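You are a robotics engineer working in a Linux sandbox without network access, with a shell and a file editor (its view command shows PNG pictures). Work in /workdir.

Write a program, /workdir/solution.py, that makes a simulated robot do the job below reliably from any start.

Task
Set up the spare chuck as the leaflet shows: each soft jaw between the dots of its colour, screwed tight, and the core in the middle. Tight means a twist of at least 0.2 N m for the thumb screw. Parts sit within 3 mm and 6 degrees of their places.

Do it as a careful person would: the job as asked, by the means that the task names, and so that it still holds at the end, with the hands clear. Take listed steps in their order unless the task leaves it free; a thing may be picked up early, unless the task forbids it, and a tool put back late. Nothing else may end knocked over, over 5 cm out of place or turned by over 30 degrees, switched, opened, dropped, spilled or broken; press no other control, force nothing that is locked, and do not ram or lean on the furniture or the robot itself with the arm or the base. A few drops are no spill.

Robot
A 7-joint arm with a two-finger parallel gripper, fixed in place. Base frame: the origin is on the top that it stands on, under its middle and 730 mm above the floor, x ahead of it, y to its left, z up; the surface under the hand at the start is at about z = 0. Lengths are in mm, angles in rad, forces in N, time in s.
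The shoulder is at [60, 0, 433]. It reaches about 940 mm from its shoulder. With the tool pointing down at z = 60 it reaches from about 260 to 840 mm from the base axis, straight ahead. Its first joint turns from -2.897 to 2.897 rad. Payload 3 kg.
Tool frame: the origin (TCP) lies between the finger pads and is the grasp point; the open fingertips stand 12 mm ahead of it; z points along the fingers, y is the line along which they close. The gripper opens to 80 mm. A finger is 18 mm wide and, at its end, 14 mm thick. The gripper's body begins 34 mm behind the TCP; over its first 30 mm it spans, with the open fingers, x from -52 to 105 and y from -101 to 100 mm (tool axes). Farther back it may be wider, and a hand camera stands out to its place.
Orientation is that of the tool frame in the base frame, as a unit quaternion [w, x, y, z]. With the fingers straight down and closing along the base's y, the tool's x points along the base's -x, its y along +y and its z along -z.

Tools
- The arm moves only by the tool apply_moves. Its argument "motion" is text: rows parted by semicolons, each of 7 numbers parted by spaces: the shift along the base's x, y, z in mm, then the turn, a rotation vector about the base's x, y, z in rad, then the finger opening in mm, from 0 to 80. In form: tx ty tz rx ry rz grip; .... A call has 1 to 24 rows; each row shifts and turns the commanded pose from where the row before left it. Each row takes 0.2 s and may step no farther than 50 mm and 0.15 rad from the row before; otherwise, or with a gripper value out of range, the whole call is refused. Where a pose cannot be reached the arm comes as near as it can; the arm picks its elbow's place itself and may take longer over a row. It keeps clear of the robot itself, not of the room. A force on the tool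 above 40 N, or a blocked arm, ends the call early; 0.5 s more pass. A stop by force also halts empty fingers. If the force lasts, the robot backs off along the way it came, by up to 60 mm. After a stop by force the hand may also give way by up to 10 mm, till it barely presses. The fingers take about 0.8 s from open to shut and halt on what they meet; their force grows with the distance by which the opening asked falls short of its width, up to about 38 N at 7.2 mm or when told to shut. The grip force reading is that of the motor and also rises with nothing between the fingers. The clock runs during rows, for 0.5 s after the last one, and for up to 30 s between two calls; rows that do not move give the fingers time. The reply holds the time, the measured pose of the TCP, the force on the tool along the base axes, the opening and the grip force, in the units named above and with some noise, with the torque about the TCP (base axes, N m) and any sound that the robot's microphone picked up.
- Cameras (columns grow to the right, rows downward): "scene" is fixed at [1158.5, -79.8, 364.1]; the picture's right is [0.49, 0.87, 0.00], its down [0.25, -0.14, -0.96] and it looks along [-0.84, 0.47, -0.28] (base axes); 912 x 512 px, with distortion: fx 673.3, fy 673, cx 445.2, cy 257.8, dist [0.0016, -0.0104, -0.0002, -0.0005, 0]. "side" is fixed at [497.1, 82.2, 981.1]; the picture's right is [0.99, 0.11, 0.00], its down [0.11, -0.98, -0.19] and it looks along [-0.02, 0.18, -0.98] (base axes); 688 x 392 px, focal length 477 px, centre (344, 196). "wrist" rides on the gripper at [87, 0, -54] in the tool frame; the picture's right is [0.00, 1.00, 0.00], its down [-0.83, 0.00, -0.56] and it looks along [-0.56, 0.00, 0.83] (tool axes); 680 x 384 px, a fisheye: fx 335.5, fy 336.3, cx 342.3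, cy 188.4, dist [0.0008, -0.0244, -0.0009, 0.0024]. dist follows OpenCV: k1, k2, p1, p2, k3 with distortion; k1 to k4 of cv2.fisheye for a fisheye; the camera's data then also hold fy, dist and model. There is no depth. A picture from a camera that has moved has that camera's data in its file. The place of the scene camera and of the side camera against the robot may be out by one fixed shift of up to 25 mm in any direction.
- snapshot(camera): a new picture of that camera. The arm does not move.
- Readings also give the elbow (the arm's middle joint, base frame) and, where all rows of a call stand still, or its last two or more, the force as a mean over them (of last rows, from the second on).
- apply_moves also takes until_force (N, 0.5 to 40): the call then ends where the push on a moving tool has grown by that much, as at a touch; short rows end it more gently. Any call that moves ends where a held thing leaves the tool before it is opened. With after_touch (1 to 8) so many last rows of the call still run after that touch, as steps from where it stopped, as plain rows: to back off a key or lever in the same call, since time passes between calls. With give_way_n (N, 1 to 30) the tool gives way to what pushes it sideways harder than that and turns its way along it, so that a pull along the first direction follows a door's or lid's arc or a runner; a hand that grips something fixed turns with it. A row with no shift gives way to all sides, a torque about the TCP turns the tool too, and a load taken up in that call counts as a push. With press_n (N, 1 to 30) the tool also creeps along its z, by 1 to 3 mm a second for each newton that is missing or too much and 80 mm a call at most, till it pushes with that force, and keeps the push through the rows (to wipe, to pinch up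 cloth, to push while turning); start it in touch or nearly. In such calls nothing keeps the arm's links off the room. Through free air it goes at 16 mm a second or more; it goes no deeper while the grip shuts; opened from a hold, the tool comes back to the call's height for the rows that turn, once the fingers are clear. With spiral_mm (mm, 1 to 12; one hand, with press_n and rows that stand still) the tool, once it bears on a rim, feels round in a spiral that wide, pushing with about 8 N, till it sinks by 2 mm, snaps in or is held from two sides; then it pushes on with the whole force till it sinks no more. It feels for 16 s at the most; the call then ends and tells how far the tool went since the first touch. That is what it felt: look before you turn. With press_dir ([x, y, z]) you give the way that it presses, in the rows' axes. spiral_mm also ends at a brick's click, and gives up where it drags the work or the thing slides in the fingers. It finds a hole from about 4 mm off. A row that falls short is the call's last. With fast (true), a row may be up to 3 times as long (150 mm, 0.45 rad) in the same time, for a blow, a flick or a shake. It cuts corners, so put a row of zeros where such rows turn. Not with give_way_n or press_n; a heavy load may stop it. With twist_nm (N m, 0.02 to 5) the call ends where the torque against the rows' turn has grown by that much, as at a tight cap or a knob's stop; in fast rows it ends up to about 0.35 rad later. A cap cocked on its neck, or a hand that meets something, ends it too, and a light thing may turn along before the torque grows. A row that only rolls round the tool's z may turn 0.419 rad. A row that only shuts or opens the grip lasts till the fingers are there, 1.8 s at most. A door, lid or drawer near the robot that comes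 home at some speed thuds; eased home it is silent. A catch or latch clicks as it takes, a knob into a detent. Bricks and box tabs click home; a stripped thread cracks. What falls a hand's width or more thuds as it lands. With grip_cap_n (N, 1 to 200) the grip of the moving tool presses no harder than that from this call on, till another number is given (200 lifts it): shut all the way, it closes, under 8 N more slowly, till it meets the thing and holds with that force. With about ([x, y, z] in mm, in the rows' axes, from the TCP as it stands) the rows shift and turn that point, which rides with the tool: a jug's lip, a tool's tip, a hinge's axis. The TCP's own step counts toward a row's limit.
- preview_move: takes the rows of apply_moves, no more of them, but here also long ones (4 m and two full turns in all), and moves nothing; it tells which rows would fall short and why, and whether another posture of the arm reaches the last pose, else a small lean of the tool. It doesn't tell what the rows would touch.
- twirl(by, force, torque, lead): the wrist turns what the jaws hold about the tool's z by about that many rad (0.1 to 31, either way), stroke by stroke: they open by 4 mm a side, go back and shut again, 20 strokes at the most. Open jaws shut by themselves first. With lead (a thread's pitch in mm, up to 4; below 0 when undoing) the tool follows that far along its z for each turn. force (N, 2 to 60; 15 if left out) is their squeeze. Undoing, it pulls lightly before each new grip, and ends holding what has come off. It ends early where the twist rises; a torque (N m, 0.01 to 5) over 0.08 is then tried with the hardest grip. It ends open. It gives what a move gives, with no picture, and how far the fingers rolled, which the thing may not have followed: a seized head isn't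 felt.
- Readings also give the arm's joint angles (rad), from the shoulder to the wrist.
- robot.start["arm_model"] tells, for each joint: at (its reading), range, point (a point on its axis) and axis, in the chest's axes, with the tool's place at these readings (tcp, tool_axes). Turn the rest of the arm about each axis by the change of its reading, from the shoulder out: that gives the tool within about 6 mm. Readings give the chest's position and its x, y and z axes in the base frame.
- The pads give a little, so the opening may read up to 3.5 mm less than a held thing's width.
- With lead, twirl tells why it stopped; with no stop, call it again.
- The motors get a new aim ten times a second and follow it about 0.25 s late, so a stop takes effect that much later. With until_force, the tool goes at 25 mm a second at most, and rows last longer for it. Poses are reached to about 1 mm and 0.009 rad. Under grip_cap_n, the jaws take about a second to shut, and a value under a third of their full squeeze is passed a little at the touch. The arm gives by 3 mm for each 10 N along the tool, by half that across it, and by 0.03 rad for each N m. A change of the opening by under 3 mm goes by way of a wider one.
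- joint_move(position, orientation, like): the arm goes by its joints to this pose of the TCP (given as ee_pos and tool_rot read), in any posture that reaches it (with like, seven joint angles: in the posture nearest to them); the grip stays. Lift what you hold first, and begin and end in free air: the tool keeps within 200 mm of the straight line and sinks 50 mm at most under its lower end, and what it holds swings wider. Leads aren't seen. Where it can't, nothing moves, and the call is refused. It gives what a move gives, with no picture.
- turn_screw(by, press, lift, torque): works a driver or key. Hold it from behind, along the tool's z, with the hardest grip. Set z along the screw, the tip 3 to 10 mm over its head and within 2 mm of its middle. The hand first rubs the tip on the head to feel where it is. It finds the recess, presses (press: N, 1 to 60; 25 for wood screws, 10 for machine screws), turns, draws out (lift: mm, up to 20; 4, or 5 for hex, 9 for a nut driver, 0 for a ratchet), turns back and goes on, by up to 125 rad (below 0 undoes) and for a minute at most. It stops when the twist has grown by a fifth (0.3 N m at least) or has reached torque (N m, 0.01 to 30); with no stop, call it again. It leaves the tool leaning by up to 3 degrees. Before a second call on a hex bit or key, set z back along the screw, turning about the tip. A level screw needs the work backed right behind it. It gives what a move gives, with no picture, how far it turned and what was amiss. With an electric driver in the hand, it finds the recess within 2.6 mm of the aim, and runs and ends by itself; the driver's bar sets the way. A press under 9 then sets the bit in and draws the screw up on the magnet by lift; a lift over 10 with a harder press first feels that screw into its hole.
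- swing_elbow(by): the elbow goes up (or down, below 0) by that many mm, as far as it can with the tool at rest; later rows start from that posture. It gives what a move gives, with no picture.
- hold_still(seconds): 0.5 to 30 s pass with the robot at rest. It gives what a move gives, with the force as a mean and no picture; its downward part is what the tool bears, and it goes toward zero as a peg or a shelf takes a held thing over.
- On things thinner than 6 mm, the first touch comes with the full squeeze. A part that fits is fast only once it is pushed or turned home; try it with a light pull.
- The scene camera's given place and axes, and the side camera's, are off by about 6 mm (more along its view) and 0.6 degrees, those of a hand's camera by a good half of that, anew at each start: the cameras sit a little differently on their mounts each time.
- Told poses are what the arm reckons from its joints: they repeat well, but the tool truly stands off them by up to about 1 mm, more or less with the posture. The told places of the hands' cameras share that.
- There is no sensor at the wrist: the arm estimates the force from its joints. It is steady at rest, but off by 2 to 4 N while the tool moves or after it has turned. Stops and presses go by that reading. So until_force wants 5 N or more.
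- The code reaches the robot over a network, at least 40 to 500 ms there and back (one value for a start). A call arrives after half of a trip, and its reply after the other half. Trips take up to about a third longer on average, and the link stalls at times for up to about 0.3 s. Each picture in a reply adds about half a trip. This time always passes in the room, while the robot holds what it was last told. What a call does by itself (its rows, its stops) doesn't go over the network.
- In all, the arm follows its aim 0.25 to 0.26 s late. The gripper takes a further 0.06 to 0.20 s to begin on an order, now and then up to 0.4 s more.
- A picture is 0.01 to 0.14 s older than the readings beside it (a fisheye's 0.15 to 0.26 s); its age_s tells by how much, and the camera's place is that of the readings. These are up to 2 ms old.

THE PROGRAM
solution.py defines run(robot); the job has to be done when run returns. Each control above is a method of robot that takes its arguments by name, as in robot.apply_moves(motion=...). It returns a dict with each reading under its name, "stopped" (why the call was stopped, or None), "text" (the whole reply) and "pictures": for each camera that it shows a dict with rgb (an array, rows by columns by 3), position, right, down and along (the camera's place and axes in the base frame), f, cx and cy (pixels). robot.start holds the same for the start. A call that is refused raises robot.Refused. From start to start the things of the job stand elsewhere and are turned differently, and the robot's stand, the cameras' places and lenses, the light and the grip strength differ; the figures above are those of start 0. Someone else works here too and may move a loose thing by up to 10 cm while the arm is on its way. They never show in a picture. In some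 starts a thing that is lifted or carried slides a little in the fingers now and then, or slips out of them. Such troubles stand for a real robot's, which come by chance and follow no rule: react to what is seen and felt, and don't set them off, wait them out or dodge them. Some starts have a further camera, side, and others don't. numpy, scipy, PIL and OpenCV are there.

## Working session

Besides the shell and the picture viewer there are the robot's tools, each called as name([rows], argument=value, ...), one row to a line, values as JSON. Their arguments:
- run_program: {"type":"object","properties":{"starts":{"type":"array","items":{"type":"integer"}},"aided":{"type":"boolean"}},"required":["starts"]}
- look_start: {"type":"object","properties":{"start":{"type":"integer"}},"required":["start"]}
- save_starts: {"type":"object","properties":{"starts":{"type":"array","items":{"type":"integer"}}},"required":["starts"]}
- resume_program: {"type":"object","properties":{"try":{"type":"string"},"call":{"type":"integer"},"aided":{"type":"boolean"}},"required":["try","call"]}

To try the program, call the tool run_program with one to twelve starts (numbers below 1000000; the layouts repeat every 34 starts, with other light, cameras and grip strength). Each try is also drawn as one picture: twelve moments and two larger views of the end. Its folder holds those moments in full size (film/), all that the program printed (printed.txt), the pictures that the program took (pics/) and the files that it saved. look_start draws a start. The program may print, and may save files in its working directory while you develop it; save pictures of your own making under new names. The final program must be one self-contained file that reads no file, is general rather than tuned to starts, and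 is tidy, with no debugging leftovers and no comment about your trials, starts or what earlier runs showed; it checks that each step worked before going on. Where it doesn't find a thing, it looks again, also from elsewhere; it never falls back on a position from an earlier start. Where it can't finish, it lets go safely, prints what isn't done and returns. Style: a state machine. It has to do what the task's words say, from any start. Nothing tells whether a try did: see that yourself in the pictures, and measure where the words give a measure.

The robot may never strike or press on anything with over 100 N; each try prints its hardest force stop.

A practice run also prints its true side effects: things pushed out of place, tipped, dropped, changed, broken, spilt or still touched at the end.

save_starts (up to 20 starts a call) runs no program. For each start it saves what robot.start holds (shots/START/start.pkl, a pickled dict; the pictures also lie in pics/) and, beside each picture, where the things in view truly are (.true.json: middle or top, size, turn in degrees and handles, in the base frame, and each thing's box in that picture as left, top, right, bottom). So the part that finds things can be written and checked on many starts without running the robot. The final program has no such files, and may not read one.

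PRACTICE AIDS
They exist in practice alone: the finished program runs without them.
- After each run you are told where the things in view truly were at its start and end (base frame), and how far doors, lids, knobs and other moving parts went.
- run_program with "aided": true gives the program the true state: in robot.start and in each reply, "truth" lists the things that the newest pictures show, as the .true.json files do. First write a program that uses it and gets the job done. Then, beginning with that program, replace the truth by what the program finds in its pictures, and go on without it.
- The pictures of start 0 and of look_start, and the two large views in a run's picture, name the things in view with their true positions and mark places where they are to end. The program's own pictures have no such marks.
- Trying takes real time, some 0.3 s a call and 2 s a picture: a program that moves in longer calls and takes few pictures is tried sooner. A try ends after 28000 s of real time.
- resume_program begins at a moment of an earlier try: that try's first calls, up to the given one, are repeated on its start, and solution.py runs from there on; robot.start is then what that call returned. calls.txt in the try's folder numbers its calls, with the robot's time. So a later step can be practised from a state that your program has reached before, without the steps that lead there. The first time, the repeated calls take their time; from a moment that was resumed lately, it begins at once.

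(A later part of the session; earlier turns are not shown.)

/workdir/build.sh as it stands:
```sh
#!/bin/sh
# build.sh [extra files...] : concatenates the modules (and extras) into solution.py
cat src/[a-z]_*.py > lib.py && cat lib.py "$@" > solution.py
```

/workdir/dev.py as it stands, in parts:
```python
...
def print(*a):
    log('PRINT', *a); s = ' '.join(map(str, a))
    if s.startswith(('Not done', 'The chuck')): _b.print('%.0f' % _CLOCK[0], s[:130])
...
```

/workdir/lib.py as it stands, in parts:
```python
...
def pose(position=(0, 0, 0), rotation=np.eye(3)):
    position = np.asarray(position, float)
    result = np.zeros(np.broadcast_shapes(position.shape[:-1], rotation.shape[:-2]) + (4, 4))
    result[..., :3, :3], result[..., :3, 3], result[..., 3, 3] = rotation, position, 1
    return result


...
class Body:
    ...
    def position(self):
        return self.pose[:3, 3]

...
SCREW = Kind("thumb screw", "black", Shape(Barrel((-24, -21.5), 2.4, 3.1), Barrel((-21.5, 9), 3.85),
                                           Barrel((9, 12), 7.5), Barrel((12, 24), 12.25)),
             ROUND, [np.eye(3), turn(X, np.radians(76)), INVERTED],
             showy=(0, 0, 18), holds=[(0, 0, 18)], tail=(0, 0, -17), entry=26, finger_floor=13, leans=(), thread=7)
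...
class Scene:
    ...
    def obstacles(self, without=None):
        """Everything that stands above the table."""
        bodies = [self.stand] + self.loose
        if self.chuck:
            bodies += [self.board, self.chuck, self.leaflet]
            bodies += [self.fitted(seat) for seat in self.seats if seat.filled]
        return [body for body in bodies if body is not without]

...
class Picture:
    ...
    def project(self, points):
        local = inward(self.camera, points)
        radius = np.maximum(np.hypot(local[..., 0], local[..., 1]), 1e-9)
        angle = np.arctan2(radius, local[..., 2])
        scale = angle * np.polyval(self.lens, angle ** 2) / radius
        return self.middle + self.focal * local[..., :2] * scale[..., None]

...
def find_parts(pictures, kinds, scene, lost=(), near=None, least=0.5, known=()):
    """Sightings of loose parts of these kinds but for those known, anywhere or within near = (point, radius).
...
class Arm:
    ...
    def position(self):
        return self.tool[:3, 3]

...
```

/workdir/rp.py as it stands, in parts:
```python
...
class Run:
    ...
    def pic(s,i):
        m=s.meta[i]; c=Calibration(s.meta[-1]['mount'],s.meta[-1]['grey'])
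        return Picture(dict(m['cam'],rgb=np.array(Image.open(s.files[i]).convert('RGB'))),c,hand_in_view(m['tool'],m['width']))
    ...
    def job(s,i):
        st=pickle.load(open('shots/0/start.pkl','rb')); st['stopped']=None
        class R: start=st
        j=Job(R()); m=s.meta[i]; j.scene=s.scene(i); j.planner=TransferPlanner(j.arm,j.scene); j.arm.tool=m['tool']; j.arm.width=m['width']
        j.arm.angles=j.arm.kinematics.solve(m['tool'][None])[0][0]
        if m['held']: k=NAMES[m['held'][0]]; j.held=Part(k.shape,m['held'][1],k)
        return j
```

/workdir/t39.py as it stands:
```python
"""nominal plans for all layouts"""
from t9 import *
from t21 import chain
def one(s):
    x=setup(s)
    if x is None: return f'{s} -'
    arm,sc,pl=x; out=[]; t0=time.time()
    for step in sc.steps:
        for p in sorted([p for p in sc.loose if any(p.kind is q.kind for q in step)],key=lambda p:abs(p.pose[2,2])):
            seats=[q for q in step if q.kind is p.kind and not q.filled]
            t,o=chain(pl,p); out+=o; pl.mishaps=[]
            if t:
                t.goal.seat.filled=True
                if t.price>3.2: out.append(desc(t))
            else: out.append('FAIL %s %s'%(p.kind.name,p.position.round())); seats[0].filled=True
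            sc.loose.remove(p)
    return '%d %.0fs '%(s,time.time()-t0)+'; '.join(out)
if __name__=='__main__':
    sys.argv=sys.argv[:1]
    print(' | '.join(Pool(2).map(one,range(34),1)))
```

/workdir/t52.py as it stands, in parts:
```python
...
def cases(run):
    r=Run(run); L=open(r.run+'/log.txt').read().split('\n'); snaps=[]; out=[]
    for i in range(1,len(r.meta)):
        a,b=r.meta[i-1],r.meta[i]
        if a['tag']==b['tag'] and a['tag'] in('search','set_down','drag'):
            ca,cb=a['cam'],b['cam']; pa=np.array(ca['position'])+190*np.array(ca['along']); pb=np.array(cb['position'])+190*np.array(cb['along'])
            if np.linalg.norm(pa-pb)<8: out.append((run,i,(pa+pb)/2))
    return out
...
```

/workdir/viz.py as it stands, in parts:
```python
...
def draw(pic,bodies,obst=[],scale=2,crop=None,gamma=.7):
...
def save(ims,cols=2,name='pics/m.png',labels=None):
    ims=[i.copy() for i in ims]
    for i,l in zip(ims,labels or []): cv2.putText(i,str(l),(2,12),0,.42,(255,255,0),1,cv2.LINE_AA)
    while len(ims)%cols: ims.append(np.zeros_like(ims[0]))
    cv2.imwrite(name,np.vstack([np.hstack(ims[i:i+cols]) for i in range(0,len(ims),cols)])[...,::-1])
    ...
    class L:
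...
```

```bash
cd /workdir; export OMP_NUM_THREADS=1 OPENBLAS_NUM_THREADS=1; ./build.sh
cat > t54.py <<'E'
from rp import *
import lib,time,t52
r=Run('031_start111'); P=np.array([475,306,71.]); ims=[];L=[]
C=[c for c in t52.cases('031_start111') if c[1]>190]; print([(c[1],c[2].round()) for c in C])
j=r.job(195); sc=j.scene; sc.loose=[p for p in sc.loose if p.kind is not SCREW]
for _,i,Q in [c for c in C if np.linalg.norm(c[2]-P)<70][:4]:
    pics=[r.pic(i-1),r.pic(i)]
    S=find_parts(pics,[SCREW],sc,lost=[SCREW],near=(P,60),least=0.3)
    print(i,[(s.part.position.round(),round(np.degrees(np.arccos(np.clip(s.part.pose[2,2],-1,1)))),'q%.2f s%.0f'%(s.quality,s.support)) for s in S])
    for p in pics: ims.append(draw(p,[s.part for s in S],obst=sc.obstacles(),scale=1.6,crop=(p.project(P),95))); L.append(i)
save(ims,4,labels=L)
E
timeout 300 python3 t54.py
```

```text
[(195, array([489., 299.,  54.])), (198, array([446., 292.,  91.])), (200, array([492., 303.,  54.])), (204, array([495., 305.,  62.])), (209, array([508., 296.,  62.])), (212, array([443., 313.,  62.])), (214, array([485., 304.,  54.])), (232, array([485., 221.,  62.])), (235, array([445., 214.,  61.]))]
195 [(array([486., 303.,  78.]), 164, 'q0.42 s19'), (array([474., 300.,  81.]), 76, 'q0.37 s-7')]
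198 [(array([473., 304.,  73.]), 91, 'q0.34 s2'), (array([489., 310.,  57.]), 76, 'q0.33 s-13'), (array([422., 286.,  72.]), 180, 'q0.32 s-14')]
200 [(array([494., 303.,  77.]), 168, 'q0.45 s28'), (array([449., 323.,  66.]), 86, 'q0.54 s16'), (array([443., 307.,  67.]), 108, 'q0.36 s4'), (array([496., 311.,  76.]), 163, 'q0.32 s-4')]
204 [(array([475., 304.,  74.]), 115, 'q0.53 s44'), (array([475., 300.,  83.]), 87, 'q0.37 s8')]
```

View /workdir/pics/m.png

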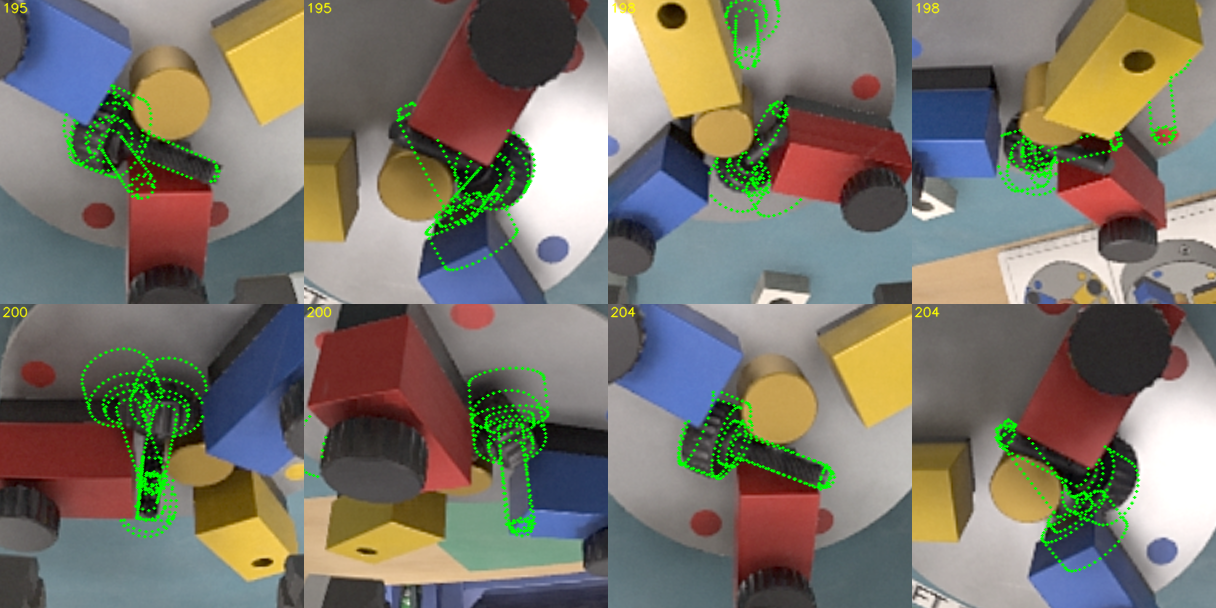

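```bash
cd /workdir; export OMP_NUM_THREADS=1 OPENBLAS_NUM_THREADS=1; ./build.sh; diff final_v1.py solution.py | grep '^>' | cut -c3-
```

```text
BOARD_TOP, RACK_TOP, CHUCK_FACE, MASTER_TOP, STOP_TOP, JAW_TOP = 8.0, 42.0, 48.0, 62.0, 72.0, 86.0
    @property
    def foot(self):
        """The point under its middle, as low as it reaches."""
        return self.position * (1, 1, 0) + self.skin(3)[:, 2].min() * Z

FINGERTIPS = 12         # ahead of the TCP
        self.data, self.told, self.calibration, self.hand = data, pose(data["position"], axes), calibration, hand
    def reduced(self, factor):
        """The same picture with fewer pixels."""
        (f, fy), (cx, cy) = self.focal / factor, (self.middle + 0.5) / factor - 0.5
        rgb = cv2.resize(self.rgb, None, fx=1 / factor, fy=1 / factor, interpolation=cv2.INTER_AREA)
        return Picture(dict(self.data, rgb=rgb, f=f, fy=fy, cx=cx, cy=cy), self.calibration, self.hand)

TUMBLES = Rotation.random(300, random_state=0).as_matrix()      # turns spread over all that there are
ALL_FREEDOM = np.diag([3, 3, 3, 0.15, 0.15, 0.15])
BENCH_FLOORS, CHUCK_FLOORS = (0, BOARD_TOP), (CHUCK_FACE, MASTER_TOP, STOP_TOP, JAW_TOP)
def is_at_rest(part, bodies):
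    """Whether a part touches some bodies on all sides of its middle, and does not reach into them."""
    skin = part.skin(2)
    gaps = np.min([body.distance(skin) for body in bodies], 0)
    touches = (skin[gaps < 3] - part.position) @ circle(1, (0, 0, 0), 8)[0].T
    return abs(gaps.min()) < 3 and touches.max(0).min() > -2


def best_shifted(part, views, shifts):
    """How well the pictures agree with a part after the best of some shifts, and the part there."""
    scores = sum((merits(part, view, shifts) - 0.25).sum(1) for view in views)
    return scores.max(), replace(part, pose=shifted(part.pose, shifts[scores.argmax()]))


def best_fits(parts, views):
    """The few of some parts that suit some pictures best, fitted to them with all freedom."""
    shifts = grid(*[np.arange(-4, 5) * 3.5 * views[0].picture.scale_at(parts[0].position)] * 3)
    rough = sorted((best_shifted(part, views, shifts) for part in parts), key=lambda entry: -entry[0])
    return [fit_edges(part, views, ALL_FREEDOM, (6, 4)) for _, part in rough[:6]]


def crooked(level, views):
    """Poses that suit some pictures: leaning away from some level ones or, for a large part, turned any way."""
    def turned(part, rotation):
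        return replace(part, pose=pose(part.showy_point, rotation) @ pose(-part.showy_point) @ part.pose)

    leans = [turn(yaw @ X, angle) for yaw, angle in product(ROUND[::3], (0.28, 0.6))]
    parts = best_fits([turned(part, lean) for part, lean in product(level, leans)], views)
    if SPOT_SIZES[parts[0].kind.colour] > 10:
        coarse = [View(view.picture.reduced(2.8), view.blockers) for view in views]
        parts += best_fits([turned(parts[0], tumble) for tumble in TUMBLES], coarse)
    return [fit_edges(part, views, ALL_FREEDOM, (5, 3, 2)) for part in parts]


    """Sightings that explain a spot in one picture and agree with the others.

    A lost part may lean on something, if that fits clearly better than any level pose.
    """
    shifts, rough, level, sightings = grid(offsets, offsets, [0]), [], [], []
                tries = [best_shifted(part, [first], shifts) for part in parts]
                rough.append((*max(tries, key=lambda entry: entry[0]), floor))
            part = best_shifted(fit_edges(part, views, on_the_level(4, 0.15), (5, 3)), [first], shifts)[1]
            level.append(fit_edges(part, views, on_the_level(4, 0.15), (5, 3, 2)))
            if is_credible(level[-1], floor, scene, views):
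                sightings += [appraise(twin, views) for twin in look_alikes(level[-1], views)]
    if colour == "steel":       # print and chance corners can pass for a tenon block
        for sighting in sightings:
            witnesses = sum(len(top_sides(sighting.part, view)) == 4 for view in views)
            sighting.quality -= 0.3 * (witnesses < min(2, len(pictures)))
            sighting.quality -= 0.15 * (WHITE_PAPER.distance(inward(scene.board.pose, sighting.part.position)) < 0)
    elif len(views) > 1 and level and level[0].kind in lost and all(other.quality < 0.75 for other in sightings):
        leaning = [part for part in crooked(level, views) if is_at_rest(part, obstacles + [scene.table])]
        twins = [appraise(twin, views) for part in leaning for twin in look_alikes(part, views)]
        sightings += [Sighting(twin.part, twin.quality - 0.06, 0.8 * twin.support) for twin in twins]
DRAG_LENGTHS = (27, 50)
ABOVE_TOUCH = 5.0       # the fingertips wait this far above a part that they are to drag
    @property
    def is_drag(self):
        return self.grasp.opening == 0

def touches_of(part):
    """Poses in which the tip of one of the shut fingers is just above a part's top, each with its price."""
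    skin = part.skin(2)
    top = skin[skin[:, 2] > skin[:, 2].max() - 1].mean(0)
    edges = [(0, 0), (0, 7), (0, -7), *[(pitch, 8 * np.sign(pitch)) for pitch in PITCHES[1:9]]]
    for heading, (pitch, ahead), aside in product(np.arange(24) * np.pi / 12, edges, (8, -8)):
        tool = pose(top + ABOVE_TOUCH * Z, tool_rotation(heading, pitch)) @ pose((ahead, aside, -FINGERTIPS))
        yield tool, abs(ahead) / 15


        return 42.0 if self.scene.clearance(part.foot[None] + 6 * Z, part) < 1 else 4.0
    def roominess(self, part, spots, far_from=()):
        """How good some places are for a part: in easy reach, with room round them and still more round some points."""
        return np.minimum(room, 110) - 0.3 * np.maximum(np.abs(reach - 480) - 60, 0)

    def free_spots(self, part, far_from=()):
        """The best places on the board to set a part down."""
        spots = outward(self.scene.board.pose, grid(np.arange(-350, 351, 25), np.arange(-80, 131, 25), [BOARD_TOP]))
        for spot in spots[np.argsort(-self.roominess(part, spots, far_from))]:
    def drag_by(self, part, step):
        """A transfer in which the shut fingers drag a part over what it lies on, or None."""
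        skin, track = part.skin(3), np.linspace(0, 1, 5)[:, None] * step
        if self.scene.clearance(skin[skin[:, 2] > part.foot[2] + 3] + track[1:, None], part).min() < -1:
            return None
        tools, prices = map(np.array, zip(*touches_of(part)))
        for shift in track - ABOVE_TOUCH * Z:
            clear = self.scene.clearance(outward(shifted(tools, shift), hand_points(0)), part) > LEAST_ROOM
            tools, prices = tools[clear], prices[clear]
        paths = [self.pick_path(tool, 0) + [shifted(tool, step + 20 * Z)] for tool in tools]
        best = paths and self.cheapest(paths, prices, 0, part)
        if not best:
            return None
        grasp = Grasp(tools[best[1]], np.linalg.inv(tools[best[1]]) @ part.pose, width=0, opening=0, price=0)
        return Transfer(part, grasp, 0, best[2], best[0], Goal(shifted(part.pose, step), 0))

    def to_more_room(self, part):
        """A drag to where a part has more room, or None. Over the chuck's rim is the last way that is tried."""
        steps = np.array([length * yaw @ X for length, yaw in product(DRAG_LENGTHS, ROUND)])
        gains = self.roominess(part, part.foot + steps) - self.roominess(part, part.foot[None])
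        falls = self.scene.clearance((part.foot + steps)[:, None], part) > BOARD_TOP + 2
        drags = (self.drag_by(part, steps[index]) for index in np.lexsort((-gains, falls)) if gains[index] > 2)
        return next(filter(None, drags), None)

        yield from filter(None, map(self.to_more_room, parts))
    DRAG = auto()
        self.detours = 0            # parts set down or dragged since one was last seated
    def after_detour(self):
        """See how a part has come to rest that was set down or dragged; the state to go on with."""
        place = self.transfer.goal.pose[:3, 3]
        self.planner.shun(self.transfer)
        self.trails[self.transfer.part.kind] = [place]
        self.inspect(place, [])
        self.detours += 1
        return State.TAKE_STOCK if self.detours % 4 else State.SURVEY

        """Look round the chuck, and closer at each seat of the steps so far that is not as it is thought to be.

        The earlier steps are left out while a fallen part may be hiding them.
        """
        littered = self.missing_kinds() or any(part.foot[2] > RACK_TOP for part in scene.loose)
            due = seat.filled and not littered or seat in self.current_step()
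    def reach_in(self):
        """Bring the fingers down to the part."""
        arm, part, tool = self.arm, self.transfer.part, self.transfer.grasp.tool
        self.picks, self.fresh = self.picks + 1, []
        self.forget(part)
        arm.settle(drawn_back(tool, 32))
        arm.slide(tool, pace=5, until_force=8)
        if arm.stopped and np.linalg.norm(arm.position - tool[:3, 3]) > 2.5:
            raise Setback(f"the hand met something on its way to the {part.kind.name}")

        return State.DRAG if transfer.is_drag else State.PICK
        transfer, arm, tool = self.transfer, self.arm, self.transfer.grasp.tool
        self.reach_in()
    def drag(self):
        """Draw a part away from what keeps the fingers from it, with their tips on its top."""
        arm, part = self.arm, self.transfer.part
        self.reach_in()
        arm.slide(shifted(arm.tool, -(ABOVE_TOUCH + 6) * Z), pace=2, until_force=5)
        if not arm.stopped:
            raise Setback(f"the fingers do not feel the {part.kind.name}")
        arm.slide(shifted(arm.tool, self.transfer.goal.pose[:3, 3] - part.position), pace=4,
                  press_n=3.5, press_dir=[0, 0, -1])
        arm.slide(shifted(arm.tool, 20 * Z), pace=8)
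        arm.slide(drawn_back(arm.tool, 50), until_force=15)
        return self.after_detour()

        tool = self.transfer.goal.pose @ np.linalg.inv(self.held.pose)
        return self.after_detour()
```

```bash
cd /workdir; export OMP_NUM_THREADS=1 OPENBLAS_NUM_THREADS=1; timeout 500 python3 t39.py 2>&1 | tail -6 | cut -c1-200
```

```text
0 6s ten p40>50 r5 $6.9 | 1 24s TWIST | 2 - | 3 7s ten p35>35 r5 $3.5 | 4 12s dep p-20>20 r4 $3.6; ten p55>55 r5 $8.8 | 5 15s  | 6 5s  | 7 - | 8 12s TWIST | 9 5s BOARD; ten p40>50 r5 $6.9 | 10 5s  | 1
```

```bash
cd /workdir; ./build.sh; cp solution.py final_v2.py; rm -rf src_v25; cp -r src src_v25; md5sum solution.py; grep -n "pickle\|open(\|_LOG\|practice" solution.py | head
```

```text
5bed940b28b4256cd364dd000822f946  solution.py
```

run_program(starts=[216,217,218,219,220,221,222,223,224,225,226,227])

```text
start 216: the program ran to its end; ended at 1261 s after 525 calls; force stops 0; side effects: none; picture: runs/032_start216/film.png
truly, at the start (base frame, mm): depth stop middle [628.0, 375.0, 28.0], turned 145.0 degrees; tenon block middle [237.0, 198.0, 19.0], turned 7.0 degrees; red soft jaw middle [285.0, 298.0, 20.0], turned 90.0 degrees; tenon block middle [283.0, 413.0, 19.0], turned -83.0 degrees; yellow soft jaw middle [159.0, 303.0, 20.0], turned 7.0 degrees; tenon block middle [276.0, 92.0, 11.0], turned -103.0 degrees; blue soft jaw middle [363.0, 297.0, 20.0], turned -156.0 degrees; round mould core middle [805.0, 314.0, 35.0], turned -70.0 degrees; thumb screw middle [690.0, 200.0, 33.0], turned 0.0 degrees; thumb screw middle [755.0, 200.0, 33.0], turned 0.0 degrees; thumb screw middle [820.0, 200.0, 33.0], turned 0.0 degrees; spare chuck middle [520.0, 240.0, 35.0], turned 0.0 degrees
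truly, at the end (base frame, mm): depth stop middle [520.0, 240.0, 52.0], turned -143.0 degrees; tenon block middle [552.0, 221.0, 63.0], turned -30.0 degrees; red soft jaw middle [521.0, 289.0, 74.0], turned 90.0 degrees; tenon block middle [488.0, 221.0, 63.0], turned 30.0 degrees; yellow soft jaw middle [478.0, 216.0, 74.0], turned -150.0 degrees; tenon block middle [520.0, 276.0, 63.0], turned -90.0 degrees; blue soft jaw middle [562.0, 215.0, 74.0], turned -30.0 degrees; round mould core middle [521.0, 240.0, 98.0], turned -52.0 degrees; thumb screw middle [520.0, 301.0, 77.0], turned -37.0 degrees; thumb screw middle [573.0, 209.0, 77.0], turned -65.0 degrees; thumb screw middle [467.0, 209.0, 77.0], turned -25.0 degrees; spare chuck middle [520.0, 240.0, 35.0], turned 0.0 degrees; chuck kit board middle [520.0, 270.0, 21.0], turned 0.0 degrees; chuck leaflet middle [520.0, 542.0, 133.0], turned 0.0 degrees
depth stop: in place
tenon block at blue: in place
tenon block at yellow: in place
insert: a move was stopped: the held thing left the tool; the commanded pose is now the measured one
tenon block at red: in place
red soft jaw: in place
yellow soft jaw: in place
blue soft jaw: in place
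thumb screw at blue: in place
thumb screw at blue: tight
thumb screw at red: in place
thumb screw at red: tight
thumb screw at yellow: in place
thumb screw at yellow: tight
pick: lifting was stopped: stopped in row 9: the held thing left the tool; the commanded pose is now the measured one
core: in place
The chuck is set up.

start 217: the program ran to its end; ended at 1148 s after 496 calls; force stops 0; side effects: none; picture: runs/032_start217/film.png
truly, at the start (base frame, mm): depth stop middle [687.0, 464.0, 28.0], turned -121.0 degrees; tenon block middle [311.0, 141.0, 11.0], turned 92.0 degrees; red soft jaw middle [235.0, 348.0, 20.0], turned 90.0 degrees; tenon block middle [90.0, 256.0, 19.0], turned 69.0 degrees; yellow soft jaw middle [133.0, 330.0, 20.0], turned 58.0 degrees; tenon block middle [199.0, 216.0, 19.0], turned -152.0 degrees; blue soft jaw middle [300.0, 348.0, 20.0], turned 90.0 degrees; round mould core middle [740.0, 370.0, 35.0], turned 0.0 degrees; thumb screw middle [640.0, 250.0, 33.0], turned 0.0 degrees; thumb screw middle [705.0, 250.0, 33.0], turned 0.0 degrees; thumb screw middle [850.0, 226.0, 32.0], turned 89.0 degrees; spare chuck middle [470.0, 290.0, 35.0], turned 0.0 degrees; chuck kit board middle [470.0, 320.0, 21.0], turned 0.0 degrees
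truly, at the end (base frame, mm): depth stop middle [470.0, 290.0, 52.0], turned -46.0 degrees; red soft jaw middle [470.0, 339.0, 74.0], turned 86.0 degrees; tenon block middle [470.0, 327.0, 63.0], turned 89.0 degrees; yellow soft jaw middle [428.0, 266.0, 74.0], turned -150.0 degrees; blue soft jaw middle [513.0, 266.0, 74.0], turned -30.0 degrees; round mould core middle [471.0, 289.0, 98.0], turned 136.0 degrees; thumb screw middle [470.0, 351.0, 77.0], turned -47.0 degrees; thumb screw middle [523.0, 259.0, 77.0], turned -66.0 degrees; thumb screw middle [418.0, 259.0, 77.0], turned -131.0 degrees; spare chuck middle [470.0, 290.0, 35.0], turned 0.0 degrees; chuck kit board middle [470.0, 320.0, 21.0], turned 0.0 degrees; chuck leaflet middle [401.0, 594.0, 133.0], turned 0.0 degrees
depth stop: in place
tenon block at blue: in place
approach: the tenon block is not seen where it was
tenon block at yellow: in place
tenon block at red: in place
red soft jaw: in place
yellow soft jaw: in place
blue soft jaw: in place
thumb screw at blue: in place
thumb screw at blue: tight
thumb screw at red: in place
thumb screw at red: tight
thumb screw at yellow: in place
thumb screw at yellow: tight
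core: in place
The chuck is set up.

start 218: the program ran to its end; ended at 1239 s after 446 calls; force stops 0; side effects: none; picture: runs/032_start218/film.png
truly, at the start (base frame, mm): depth stop middle [407.0, 426.0, 28.0], turned 138.0 degrees; tenon block middle [602.0, 388.0, 19.0], turned -104.0 degrees; red soft jaw middle [235.0, 348.0, 20.0], turned 90.0 degrees; tenon block middle [248.0, 436.0, 19.0], turned 25.0 degrees; yellow soft jaw middle [72.0, 350.0, 20.0], turned -165.0 degrees; tenon block middle [129.0, 275.0, 19.0], turned 107.0 degrees; blue soft jaw middle [293.0, 343.0, 20.0], turned -114.0 degrees; round mould core middle [740.0, 370.0, 35.0], turned 0.0 degrees; thumb screw middle [640.0, 250.0, 33.0], turned 0.0 degrees; thumb screw middle [710.0, 232.0, 33.0], turned -178.0 degrees; thumb screw middle [770.0, 250.0, 33.0], turned 0.0 degrees
truly, at the end (base frame, mm): depth stop middle [470.0, 289.0, 52.0], turned -163.0 degrees; tenon block middle [502.0, 271.0, 63.0], turned -120.0 degrees; red soft jaw middle [469.0, 339.0, 74.0], turned 90.0 degrees; tenon block middle [438.0, 271.0, 63.0], turned 120.0 degrees; yellow soft jaw middle [427.0, 265.0, 74.0], turned -150.0 degrees; tenon block middle [470.0, 326.0, 63.0], turned -90.0 degrees; blue soft jaw middle [512.0, 265.0, 74.0], turned -30.0 degrees; round mould core middle [470.0, 289.0, 98.0], turned -88.0 degrees; thumb screw middle [417.0, 259.0, 77.0], turned 9.0 degrees; thumb screw middle [523.0, 259.0, 77.0], turned -167.0 degrees; thumb screw middle [470.0, 350.0, 77.0], turned -42.0 degrees; spare chuck middle [470.0, 289.0, 35.0], turned 0.0 degrees; chuck kit board middle [470.0, 320.0, 21.0], turned 0.0 degrees; chuck leaflet middle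 [482.0, 603.0, 133.0], turned 0.0 degrees
depth stop: in place
tenon block at yellow: in place
tenon block at red: in place
tenon block at blue: in place
red soft jaw: in place
approach: the yellow soft jaw is not seen where it was
yellow soft jaw: in place
blue soft jaw: in place
thumb screw at blue: in place
thumb screw at blue: tight
thumb screw at red: in place
thumb screw at red: tight
thumb screw at yellow: in place
thumb screw at yellow: tight
core: in place
The chuck is set up.

start 219: the program ran to its end; ended at 1165 s after 499 calls; force stops 0; side effects: none; picture: runs/032_start219/film.png
truly, at the start (base frame, mm): depth stop middle [590.0, 412.0, 28.0], turned -44.0 degrees; tenon block middle [74.0, 222.0, 19.0], turned 41.0 degrees; red soft jaw middle [233.0, 361.0, 20.0], turned 128.0 degrees; tenon block middle [320.0, 137.0, 6.0], turned -91.0 degrees; yellow soft jaw middle [75.0, 339.0, 20.0], turned 47.0 degrees; tenon block middle [413.0, 440.0, 19.0], turned 97.0 degrees; blue soft jaw middle [300.0, 348.0, 20.0], turned 90.0 degrees; round mould core middle [740.0, 370.0, 35.0], turned 0.0 degrees; thumb screw middle [640.0, 250.0, 33.0], turned 0.0 degrees; thumb screw middle [705.0, 250.0, 33.0], turned 0.0 degrees; thumb screw middle [770.0, 250.0, 33.0], turned 0.0 degrees; spare chuck middle [470.0, 290.0, 35.0], turned 0.0 degrees; chuck kit board middle [470.0, 320.0, 21.0], turned 0.0 degrees
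truly, at the end (base frame, mm): depth stop middle [470.0, 289.0, 52.0], turned -82.0 degrees; tenon block middle [470.0, 326.0, 63.0], turned 90.0 degrees; red soft jaw middle [470.0, 338.0, 74.0], turned 90.0 degrees; tenon block middle [502.0, 271.0, 63.0], turned -30.0 degrees; yellow soft jaw middle [428.0, 265.0, 74.0], turned -150.0 degrees; tenon block middle [438.0, 271.0, 63.0], turned -150.0 degrees; blue soft jaw middle [513.0, 264.0, 74.0], turned -31.0 degrees; round mould core middle [471.0, 290.0, 98.0], turned 1.0 degrees; thumb screw middle [523.0, 259.0, 77.0], turned 8.0 degrees; thumb screw middle [470.0, 350.0, 77.0], turned -64.0 degrees; thumb screw middle [417.0, 259.0, 77.0], turned 21.0 degrees; spare chuck middle [470.0, 289.0, 35.0], turned 0.0 degrees; chuck kit board middle [470.0, 320.0, 21.0], turned 0.0 degrees; chuck leaflet middle [490.0, 602.0, 133.0], turned 0.0 degrees
depth stop: in place
tenon block at blue: in place
tenon block at yellow: in place
set_down: a move was stopped: the held thing left the tool; the commanded pose is now the measured one
tenon block at red: in place
red soft jaw: in place
blue soft jaw: in place
yellow soft jaw: in place
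thumb screw at yellow: in place
thumb screw at yellow: tight
thumb screw at blue: in place
thumb screw at blue: tight
thumb screw at red: in place
thumb screw at red: tight
core: in place
The chuck is set up.

start 220: the program ran to its end; ended at 1124 s after 475 calls; force stops 0; side effects: none; picture: runs/032_start220/film.png
truly, at the start (base frame, mm): depth stop middle [474.0, 452.0, 28.0], turned 44.0 degrees; tenon block middle [146.0, 439.0, 19.0], turned 112.0 degrees; red soft jaw middle [223.0, 342.0, 20.0], turned 55.0 degrees; tenon block middle [191.0, 265.0, 19.0], turned 98.0 degrees; yellow soft jaw middle [128.0, 356.0, 20.0], turned 173.0 degrees; tenon block middle [106.0, 420.0, 19.0], turned -86.0 degrees; blue soft jaw middle [300.0, 348.0, 20.0], turned 90.0 degrees; round mould core middle [740.0, 370.0, 35.0], turned 0.0 degrees; thumb screw middle [640.0, 250.0, 33.0], turned 0.0 degrees; thumb screw middle [705.0, 250.0, 33.0], turned 0.0 degrees; thumb screw middle [850.0, 210.0, 32.0], turned 173.0 degrees; chuck leaflet middle [470.0, 593.0, 133.0], turned 0.0 degrees; spare chuck middle [470.0, 290.0, 35.0], turned 0.0 degrees; chuck kit board middle [470.0, 320.0, 21.0], turned 0.0 degrees
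truly, at the end (base frame, mm): depth stop middle [470.0, 289.0, 52.0], turned 45.0 degrees; tenon block middle [437.0, 271.0, 63.0], turned 120.0 degrees; red soft jaw middle [470.0, 338.0, 74.0], turned 90.0 degrees; tenon block middle [502.0, 271.0, 63.0], turned 60.0 degrees; yellow soft jaw middle [427.0, 264.0, 74.0], turned -150.0 degrees; tenon block middle [470.0, 326.0, 63.0], turned 180.0 degrees; blue soft jaw middle [512.0, 264.0, 74.0], turned -30.0 degrees; round mould core middle [470.0, 289.0, 98.0], turned 150.0 degrees; thumb screw middle [470.0, 350.0, 77.0], turned -65.0 degrees; thumb screw middle [523.0, 258.0, 77.0], turned -69.0 degrees; thumb screw middle [417.0, 259.0, 77.0], turned 18.0 degrees; spare chuck middle [470.0, 289.0, 35.0], turned 0.0 degrees; chuck kit board middle [470.0, 320.0, 21.0], turned 0.0 degrees; chuck leaflet middle [470.0, 593.0, 133.0], turned 0.0 degrees
depth stop: in place
tenon block at blue: in place
tenon block at yellow: in place
tenon block at red: in place
red soft jaw: in place
yellow soft jaw: in place
blue soft jaw: in place
thumb screw at blue: in place
thumb screw at blue: tight
thumb screw at red: in place
thumb screw at red: tight
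the thumb screw has slid in the fingers
thumb screw at yellow: in place
thumb screw at yellow: tight
core: in place
The chuck is set up.

start 221: the program ran to its end; ended at 1140 s after 464 calls; force stops 0; side effects: none; picture: runs/032_start221/film.png
truly, at the start (base frame, mm): depth stop middle [637.0, 84.0, 28.0], turned -110.0 degrees; tenon block middle [517.0, 294.0, 19.0], turned -82.0 degrees; red soft jaw middle [335.0, 248.0, 20.0], turned 90.0 degrees; tenon block middle [231.0, 87.0, 19.0], turned 171.0 degrees; yellow soft jaw middle [218.0, 245.0, 20.0], turned -76.0 degrees; tenon block middle [290.0, 335.0, 19.0], turned 96.0 degrees; blue soft jaw middle [401.0, 233.0, 20.0], turned 164.0 degrees; round mould core middle [840.0, 270.0, 35.0], turned 0.0 degrees; thumb screw middle [740.0, 150.0, 33.0], turned 0.0 degrees; thumb screw middle [805.0, 150.0, 33.0], turned 0.0 degrees; thumb screw middle [870.0, 150.0, 33.0], turned 0.0 degrees; chuck leaflet middle [570.0, 492.0, 133.0], turned 0.0 degrees
truly, at the end (base frame, mm): depth stop middle [570.0, 189.0, 52.0], turned -109.0 degrees; tenon block middle [570.0, 226.0, 63.0], turned -90.0 degrees; red soft jaw middle [570.0, 238.0, 74.0], turned 91.0 degrees; tenon block middle [601.0, 171.0, 63.0], turned 150.0 degrees; yellow soft jaw middle [526.0, 165.0, 74.0], turned -150.0 degrees; tenon block middle [537.0, 171.0, 63.0], turned 30.0 degrees; blue soft jaw middle [612.0, 164.0, 74.0], turned -30.0 degrees; round mould core middle [569.0, 189.0, 98.0], turned -103.0 degrees; thumb screw middle [622.0, 159.0, 77.0], turned -64.0 degrees; thumb screw middle [570.0, 250.0, 77.0], turned -48.0 degrees; thumb screw middle [517.0, 159.0, 77.0], turned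 -53.0 degrees; spare chuck middle [570.0, 189.0, 35.0], turned 0.0 degrees; chuck kit board middle [570.0, 220.0, 21.0], turned 0.0 degrees; chuck leaflet middle [570.0, 492.0, 133.0], turned 0.0 degrees
depth stop: in place
pick: the fingers are 0 mm apart, not on the tenon block
tenon block at yellow: in place
tenon block at red: in place
tenon block at blue: in place
red soft jaw: in place
yellow soft jaw: in place
blue soft jaw: in place
thumb screw at blue: in place
thumb screw at blue: tight
thumb screw at red: in place
thumb screw at red: tight
thumb screw at yellow: in place
thumb screw at yellow: tight
core: in place
The chuck is set up.

start 222: the program ran to its end; ended at 1430 s after 604 calls; force stops 0; side effects: none; picture: runs/032_start222/film.png
truly, at the start (base frame, mm): depth stop middle [863.0, 248.0, 28.0], turned -102.0 degrees; tenon block middle [357.0, 144.0, 11.0], turned 12.0 degrees; red soft jaw middle [235.0, 348.0, 20.0], turned 90.0 degrees; tenon block middle [226.0, 437.0, 19.0], turned -156.0 degrees; yellow soft jaw middle [170.0, 348.0, 20.0], turned 90.0 degrees; tenon block middle [219.0, 230.0, 19.0], turned 20.0 degrees; blue soft jaw middle [300.0, 348.0, 20.0], turned 90.0 degrees; round mould core middle [740.0, 370.0, 35.0], turned 0.0 degrees; thumb screw middle [626.0, 267.0, 33.0], turned -171.0 degrees; thumb screw middle [705.0, 250.0, 33.0], turned 0.0 degrees; thumb screw middle [770.0, 250.0, 33.0], turned 0.0 degrees; chuck leaflet middle [470.0, 593.0, 133.0], turned 0.0 degrees; spare chuck middle [470.0, 290.0, 35.0], turned 0.0 degrees; chuck kit board middle [470.0, 320.0, 21.0], turned 0.0 degrees
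truly, at the end (base frame, mm): depth stop middle [470.0, 290.0, 52.0], turned -4.0 degrees; tenon block middle [437.0, 272.0, 63.0], turned 29.0 degrees; red soft jaw middle [470.0, 339.0, 74.0], turned 92.0 degrees; tenon block middle [471.0, 327.0, 63.0], turned -180.0 degrees; yellow soft jaw middle [426.0, 265.0, 74.0], turned -150.0 degrees; tenon block middle [501.0, 271.0, 63.0], turned -30.0 degrees; blue soft jaw middle [512.0, 265.0, 74.0], turned -30.0 degrees; round mould core middle [470.0, 290.0, 98.0], turned -175.0 degrees; thumb screw middle [522.0, 259.0, 77.0], turned 136.0 degrees; thumb screw middle [471.0, 351.0, 77.0], turned -35.0 degrees; thumb screw middle [417.0, 260.0, 77.0], turned 1.0 degrees; spare chuck middle [470.0, 290.0, 35.0], turned -1.0 degrees; chuck kit board middle [470.0, 320.0, 21.0], turned 0.0 degrees; chuck leaflet middle [470.0, 593.0, 133.0], turned 0.0 degrees
pick: the fingers are 4 mm apart, not on the depth stop
depth stop: in place
tenon block at blue: in place
tenon block at yellow: in place
tenon block at red: in place
red soft jaw: in place
yellow soft jaw: in place
approach: the blue soft jaw is not seen where it was
blue soft jaw: in place
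thumb screw at blue: in place
thumb screw at blue: tight
thumb screw at red: in place
thumb screw at red: tight
thumb screw at yellow: in place
thumb screw at yellow: tight
pick: the fingers are 26 mm apart, not on the core
core: in place
The chuck is set up.

start 223: the program ran to its end; ended at 1249 s after 491 calls; force stops 0; side effects: none; picture: runs/032_start223/film.png
truly, at the start (base frame, mm): depth stop middle [336.0, -131.0, 28.0], turned -52.0 degrees; tenon block middle [449.0, 186.0, 19.0], turned -79.0 degrees; red soft jaw middle [633.0, 144.0, 20.0], turned -57.0 degrees; tenon block middle [492.0, -86.0, 19.0], turned -67.0 degrees; yellow soft jaw middle [748.0, 251.0, 20.0], turned 175.0 degrees; tenon block middle [578.0, -13.0, 19.0], turned -74.0 degrees; blue soft jaw middle [582.0, 104.0, 20.0], turned 118.0 degrees; round mould core middle [304.0, -219.0, 35.0], turned -135.0 degrees; thumb screw middle [290.0, -64.0, 33.0], turned -135.0 degrees; thumb screw middle [244.0, -110.0, 33.0], turned -135.0 degrees; thumb screw middle [198.0, -156.0, 33.0], turned -135.0 degrees; chuck leaflet middle [652.0, -186.0, 133.0], turned -135.0 degrees; spare chuck middle [438.0, 28.0, 35.0], turned -135.0 degrees; chuck kit board middle [460.0, 7.0, 21.0], turned -135.0 degrees
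truly, at the end (base frame, mm): depth stop middle [438.0, 28.0, 52.0], turned -62.0 degrees; tenon block middle [403.0, 18.0, 63.0], turned -165.0 degrees; red soft jaw middle [473.0, -7.0, 74.0], turned -46.0 degrees; tenon block middle [448.0, 63.0, 63.0], turned -105.0 degrees; yellow soft jaw middle [451.0, 75.0, 74.0], turned 75.0 degrees; tenon block middle [464.0, 2.0, 63.0], turned -135.0 degrees; blue soft jaw middle [391.0, 15.0, 74.0], turned -166.0 degrees; round mould core middle [438.0, 28.0, 98.0], turned -114.0 degrees; thumb screw middle [454.0, 87.0, 77.0], turned -153.0 degrees; thumb screw middle [379.0, 12.0, 77.0], turned -143.0 degrees; thumb screw middle [481.0, -15.0, 77.0], turned -147.0 degrees; spare chuck middle [438.0, 28.0, 35.0], turned -135.0 degrees; chuck kit board middle [460.0, 7.0, 21.0], turned -135.0 degrees; chuck leaflet middle [652.0, -186.0, 133.0], turned -135.0 degrees
depth stop: in place
tenon block at yellow: in place
tenon block at red: in place
tenon block at blue: in place
red soft jaw: in place
yellow soft jaw: in place
blue soft jaw: in place
thumb screw at blue: in place
thumb screw at blue: tight
thumb screw at yellow: in place
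thumb screw at yellow: tight
pick: lifting was stopped: stopped in row 6: the held thing left the tool; the commanded pose is now the measured one
thumb screw at red: in place
thumb screw at red: tight
pick: the fingers are 26 mm apart, not on the core
core: in place
The chuck is set up.

start 224: the program ran to its end; ended at 1187 s after 439 calls; force stops 0; side effects: none; picture: runs/032_start224/film.png
truly, at the start (base frame, mm): depth stop middle [691.0, 14.0, 12.0], turned 180.0 degrees; tenon block middle [543.0, 361.0, 19.0], turned -89.0 degrees; red soft jaw middle [335.0, 248.0, 20.0], turned 90.0 degrees; tenon block middle [217.0, 86.0, 19.0], turned 156.0 degrees; yellow soft jaw middle [259.0, 265.0, 20.0], turned 170.0 degrees; tenon block middle [419.0, 40.0, 6.0], turned -178.0 degrees; blue soft jaw middle [416.0, 249.0, 20.0], turned 75.0 degrees; round mould core middle [827.0, 272.0, 35.0], turned 72.0 degrees; thumb screw middle [740.0, 150.0, 33.0], turned 0.0 degrees; thumb screw middle [805.0, 150.0, 33.0], turned 0.0 degrees; thumb screw middle [857.0, 167.0, 33.0], turned -67.0 degrees; spare chuck middle [570.0, 190.0, 35.0], turned 0.0 degrees; chuck kit board middle [570.0, 220.0, 21.0], turned 0.0 degrees; chuck leaflet middle [570.0, 492.0, 133.0], turned 0.0 degrees
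truly, at the end (base frame, mm): depth stop middle [570.0, 189.0, 52.0], turned -18.0 degrees; tenon block middle [570.0, 226.0, 63.0], turned -90.0 degrees; red soft jaw middle [570.0, 238.0, 74.0], turned 90.0 degrees; tenon block middle [538.0, 171.0, 63.0], turned -150.0 degrees; yellow soft jaw middle [527.0, 164.0, 74.0], turned -150.0 degrees; tenon block middle [602.0, 171.0, 63.0], turned 61.0 degrees; blue soft jaw middle [613.0, 165.0, 74.0], turned -30.0 degrees; round mould core middle [571.0, 189.0, 98.0], turned -33.0 degrees; thumb screw middle [570.0, 250.0, 77.0], turned -35.0 degrees; thumb screw middle [517.0, 159.0, 77.0], turned -20.0 degrees; thumb screw middle [623.0, 159.0, 77.0], turned -88.0 degrees; spare chuck middle [570.0, 189.0, 35.0], turned 0.0 degrees; chuck kit board middle [570.0, 220.0, 21.0], turned 0.0 degrees; chuck leaflet middle [570.0, 492.0, 133.0], turned 0.0 degrees
depth stop: in place
tenon block at blue: in place
tenon block at red: in place
tenon block at yellow: in place
red soft jaw: in place
yellow soft jaw: in place
blue soft jaw: in place
thumb screw at blue: in place
thumb screw at blue: tight
thumb screw at red: in place
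thumb screw at red: tight
thumb screw at yellow: in place
thumb screw at yellow: tight
core: in place
The chuck is set up.

start 225: the program ran to its end; ended at 1412 s after 510 calls; force stops 0; side effects: none; picture: runs/032_start225/film.png
truly, at the start (base frame, mm): depth stop middle [417.0, 89.0, 28.0], turned 42.0 degrees; tenon block middle [273.0, 527.0, 19.0], turned 140.0 degrees; red soft jaw middle [330.0, 680.0, 20.0], turned 23.0 degrees; tenon block middle [381.0, 533.0, 19.0], turned -84.0 degrees; yellow soft jaw middle [343.0, 766.0, 20.0], turned -125.0 degrees; tenon block middle [186.0, 718.0, 19.0], turned 133.0 degrees; blue soft jaw middle [348.0, 600.0, 20.0], turned 0.0 degrees; round mould core middle [369.0, 175.0, 35.0], turned -148.0 degrees; thumb screw middle [250.0, 260.0, 33.0], turned -90.0 degrees; thumb screw middle [232.0, 209.0, 33.0], turned -156.0 degrees; thumb screw middle [250.0, 130.0, 33.0], turned -90.0 degrees; spare chuck middle [290.0, 430.0, 35.0], turned -90.0 degrees; chuck kit board middle [320.0, 430.0, 21.0], turned -90.0 degrees
truly, at the end (base frame, mm): depth stop middle [290.0, 430.0, 52.0], turned 86.0 degrees; tenon block middle [271.0, 397.0, 63.0], turned -121.0 degrees; red soft jaw middle [339.0, 429.0, 74.0], turned -1.0 degrees; tenon block middle [326.0, 429.0, 63.0], turned 179.0 degrees; yellow soft jaw middle [266.0, 472.0, 74.0], turned 119.0 degrees; tenon block middle [272.0, 462.0, 63.0], turned 119.0 degrees; blue soft jaw middle [264.0, 387.0, 74.0], turned -121.0 degrees; round mould core middle [290.0, 429.0, 98.0], turned -89.0 degrees; thumb screw middle [351.0, 428.0, 77.0], turned -145.0 degrees; thumb screw middle [258.0, 377.0, 77.0], turned 53.0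 degrees; thumb screw middle [260.0, 483.0, 77.0], turned 132.0 degrees; spare chuck middle [290.0, 429.0, 35.0], turned -91.0 degrees; chuck kit board middle [320.0, 430.0, 21.0], turned -90.0 degrees; chuck leaflet middle [597.0, 416.0, 133.0], turned -91.0 degrees
depth stop: in place
tenon block at yellow: in place
tenon block at red: in place
tenon block at blue: in place
red soft jaw: in place
yellow soft jaw: in place
blue soft jaw: in place
insert: the thumb screw at blue does not go in
the thumb screw has slid in the fingers
thumb screw at blue: in place
thumb screw at blue: tight
thumb screw at red: in place
thumb screw at red: tight
thumb screw at yellow: in place
thumb screw at yellow: tight
core: in place
The chuck is set up.

start 226: the program ran to its end; ended at 1416 s after 492 calls; force stops 0; side effects: none; picture: runs/032_start226/film.png
truly, at the start (base frame, mm): depth stop middle [771.0, 236.0, 28.0], turned 165.0 degrees; tenon block middle [265.0, -21.0, 19.0], turned 170.0 degrees; red soft jaw middle [335.0, 148.0, 20.0], turned 90.0 degrees; tenon block middle [473.0, 66.0, 19.0], turned 119.0 degrees; yellow soft jaw middle [281.0, 135.0, 20.0], turned 138.0 degrees; tenon block middle [363.0, 259.0, 19.0], turned -119.0 degrees; blue soft jaw middle [423.0, 137.0, 20.0], turned 24.0 degrees; round mould core middle [827.0, 161.0, 35.0], turned 132.0 degrees; thumb screw middle [740.0, 50.0, 33.0], turned 0.0 degrees; thumb screw middle [795.0, -85.0, 9.0], turned -7.0 degrees; thumb screw middle [870.0, 50.0, 33.0], turned 0.0 degrees; spare chuck middle [570.0, 90.0, 35.0], turned 0.0 degrees; chuck kit board middle [570.0, 120.0, 21.0], turned 0.0 degrees
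truly, at the end (base frame, mm): depth stop middle [570.0, 89.0, 52.0], turned 146.0 degrees; tenon block middle [538.0, 71.0, 63.0], turned -151.0 degrees; red soft jaw middle [570.0, 138.0, 74.0], turned 90.0 degrees; tenon block middle [602.0, 71.0, 63.0], turned -120.0 degrees; yellow soft jaw middle [527.0, 65.0, 74.0], turned -150.0 degrees; tenon block middle [570.0, 126.0, 63.0], turned -90.0 degrees; blue soft jaw middle [613.0, 65.0, 74.0], turned -30.0 degrees; round mould core middle [570.0, 89.0, 98.0], turned 162.0 degrees; thumb screw middle [622.0, 58.0, 77.0], turned -49.0 degrees; thumb screw middle [517.0, 59.0, 77.0], turned 17.0 degrees; thumb screw middle [570.0, 150.0, 77.0], turned -61.0 degrees; spare chuck middle [570.0, 89.0, 35.0], turned 0.0 degrees; chuck kit board middle [570.0, 120.0, 21.0], turned 0.0 degrees; chuck leaflet middle [570.0, 392.0, 133.0], turned 0.0 degrees
depth stop: in place
tenon block at blue: in place
tenon block at red: in place
tenon block at yellow: in place
red soft jaw: in place
yellow soft jaw: in place
blue soft jaw: in place
thumb screw at yellow: in place
thumb screw at yellow: tight
pick: lifting was stopped: stopped in row 8: the held thing left the tool; the commanded pose is now the measured one
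thumb screw at blue: in place
thumb screw at blue: tight
thumb screw at red: in place
thumb screw at red: tight
core: in place
The chuck is set up.

start 227: the program ran to its end; ended at 1105 s after 420 calls; force stops 0; side effects: none; picture: runs/032_start227/film.png
truly, at the start (base frame, mm): depth stop middle [320.0, 79.0, 28.0], turned 78.0 degrees; tenon block middle [181.0, 282.0, 19.0], turned 101.0 degrees; red soft jaw middle [331.0, 672.0, 20.0], turned -9.0 degrees; tenon block middle [404.0, 608.0, 19.0], turned 176.0 degrees; yellow soft jaw middle [335.0, 777.0, 20.0], turned 74.0 degrees; tenon block middle [225.0, 814.0, 19.0], turned -165.0 degrees; blue soft jaw middle [338.0, 572.0, 20.0], turned -164.0 degrees; round mould core middle [373.0, 179.0, 35.0], turned 22.0 degrees; thumb screw middle [250.0, 260.0, 33.0], turned -90.0 degrees; thumb screw middle [250.0, 195.0, 33.0], turned -90.0 degrees; thumb screw middle [250.0, 130.0, 33.0], turned -90.0 degrees
truly, at the end (base frame, mm): depth stop middle [290.0, 430.0, 52.0], turned 85.0 degrees; tenon block middle [272.0, 461.0, 63.0], turned 120.0 degrees; red soft jaw middle [339.0, 430.0, 74.0], turned 0.0 degrees; tenon block middle [327.0, 430.0, 63.0], turned -180.0 degrees; yellow soft jaw middle [265.0, 472.0, 74.0], turned 120.0 degrees; tenon block middle [272.0, 397.0, 63.0], turned -30.0 degrees; blue soft jaw middle [265.0, 387.0, 74.0], turned -120.0 degrees; round mould core middle [290.0, 428.0, 98.0], turned 67.0 degrees; thumb screw middle [260.0, 377.0, 77.0], turned -124.0 degrees; thumb screw middle [260.0, 483.0, 77.0], turned -139.0 degrees; thumb screw middle [351.0, 430.0, 77.0], turned 28.0 degrees; spare chuck middle [290.0, 430.0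, 35.0], turned -90.0 degrees; chuck kit board middle [320.0, 430.0, 21.0], turned -90.0 degrees; chuck leaflet middle [593.0, 430.0, 133.0], turned -90.0 degrees
depth stop: in place
tenon block at yellow: in place
tenon block at red: in place
tenon block at blue: in place
red soft jaw: in place
yellow soft jaw: in place
blue soft jaw: in place
thumb screw at blue: in place
thumb screw at blue: tight
thumb screw at red: in place
thumb screw at red: tight
thumb screw at yellow: in place
thumb screw at yellow: tight
core: in place
The chuck is set up.
```

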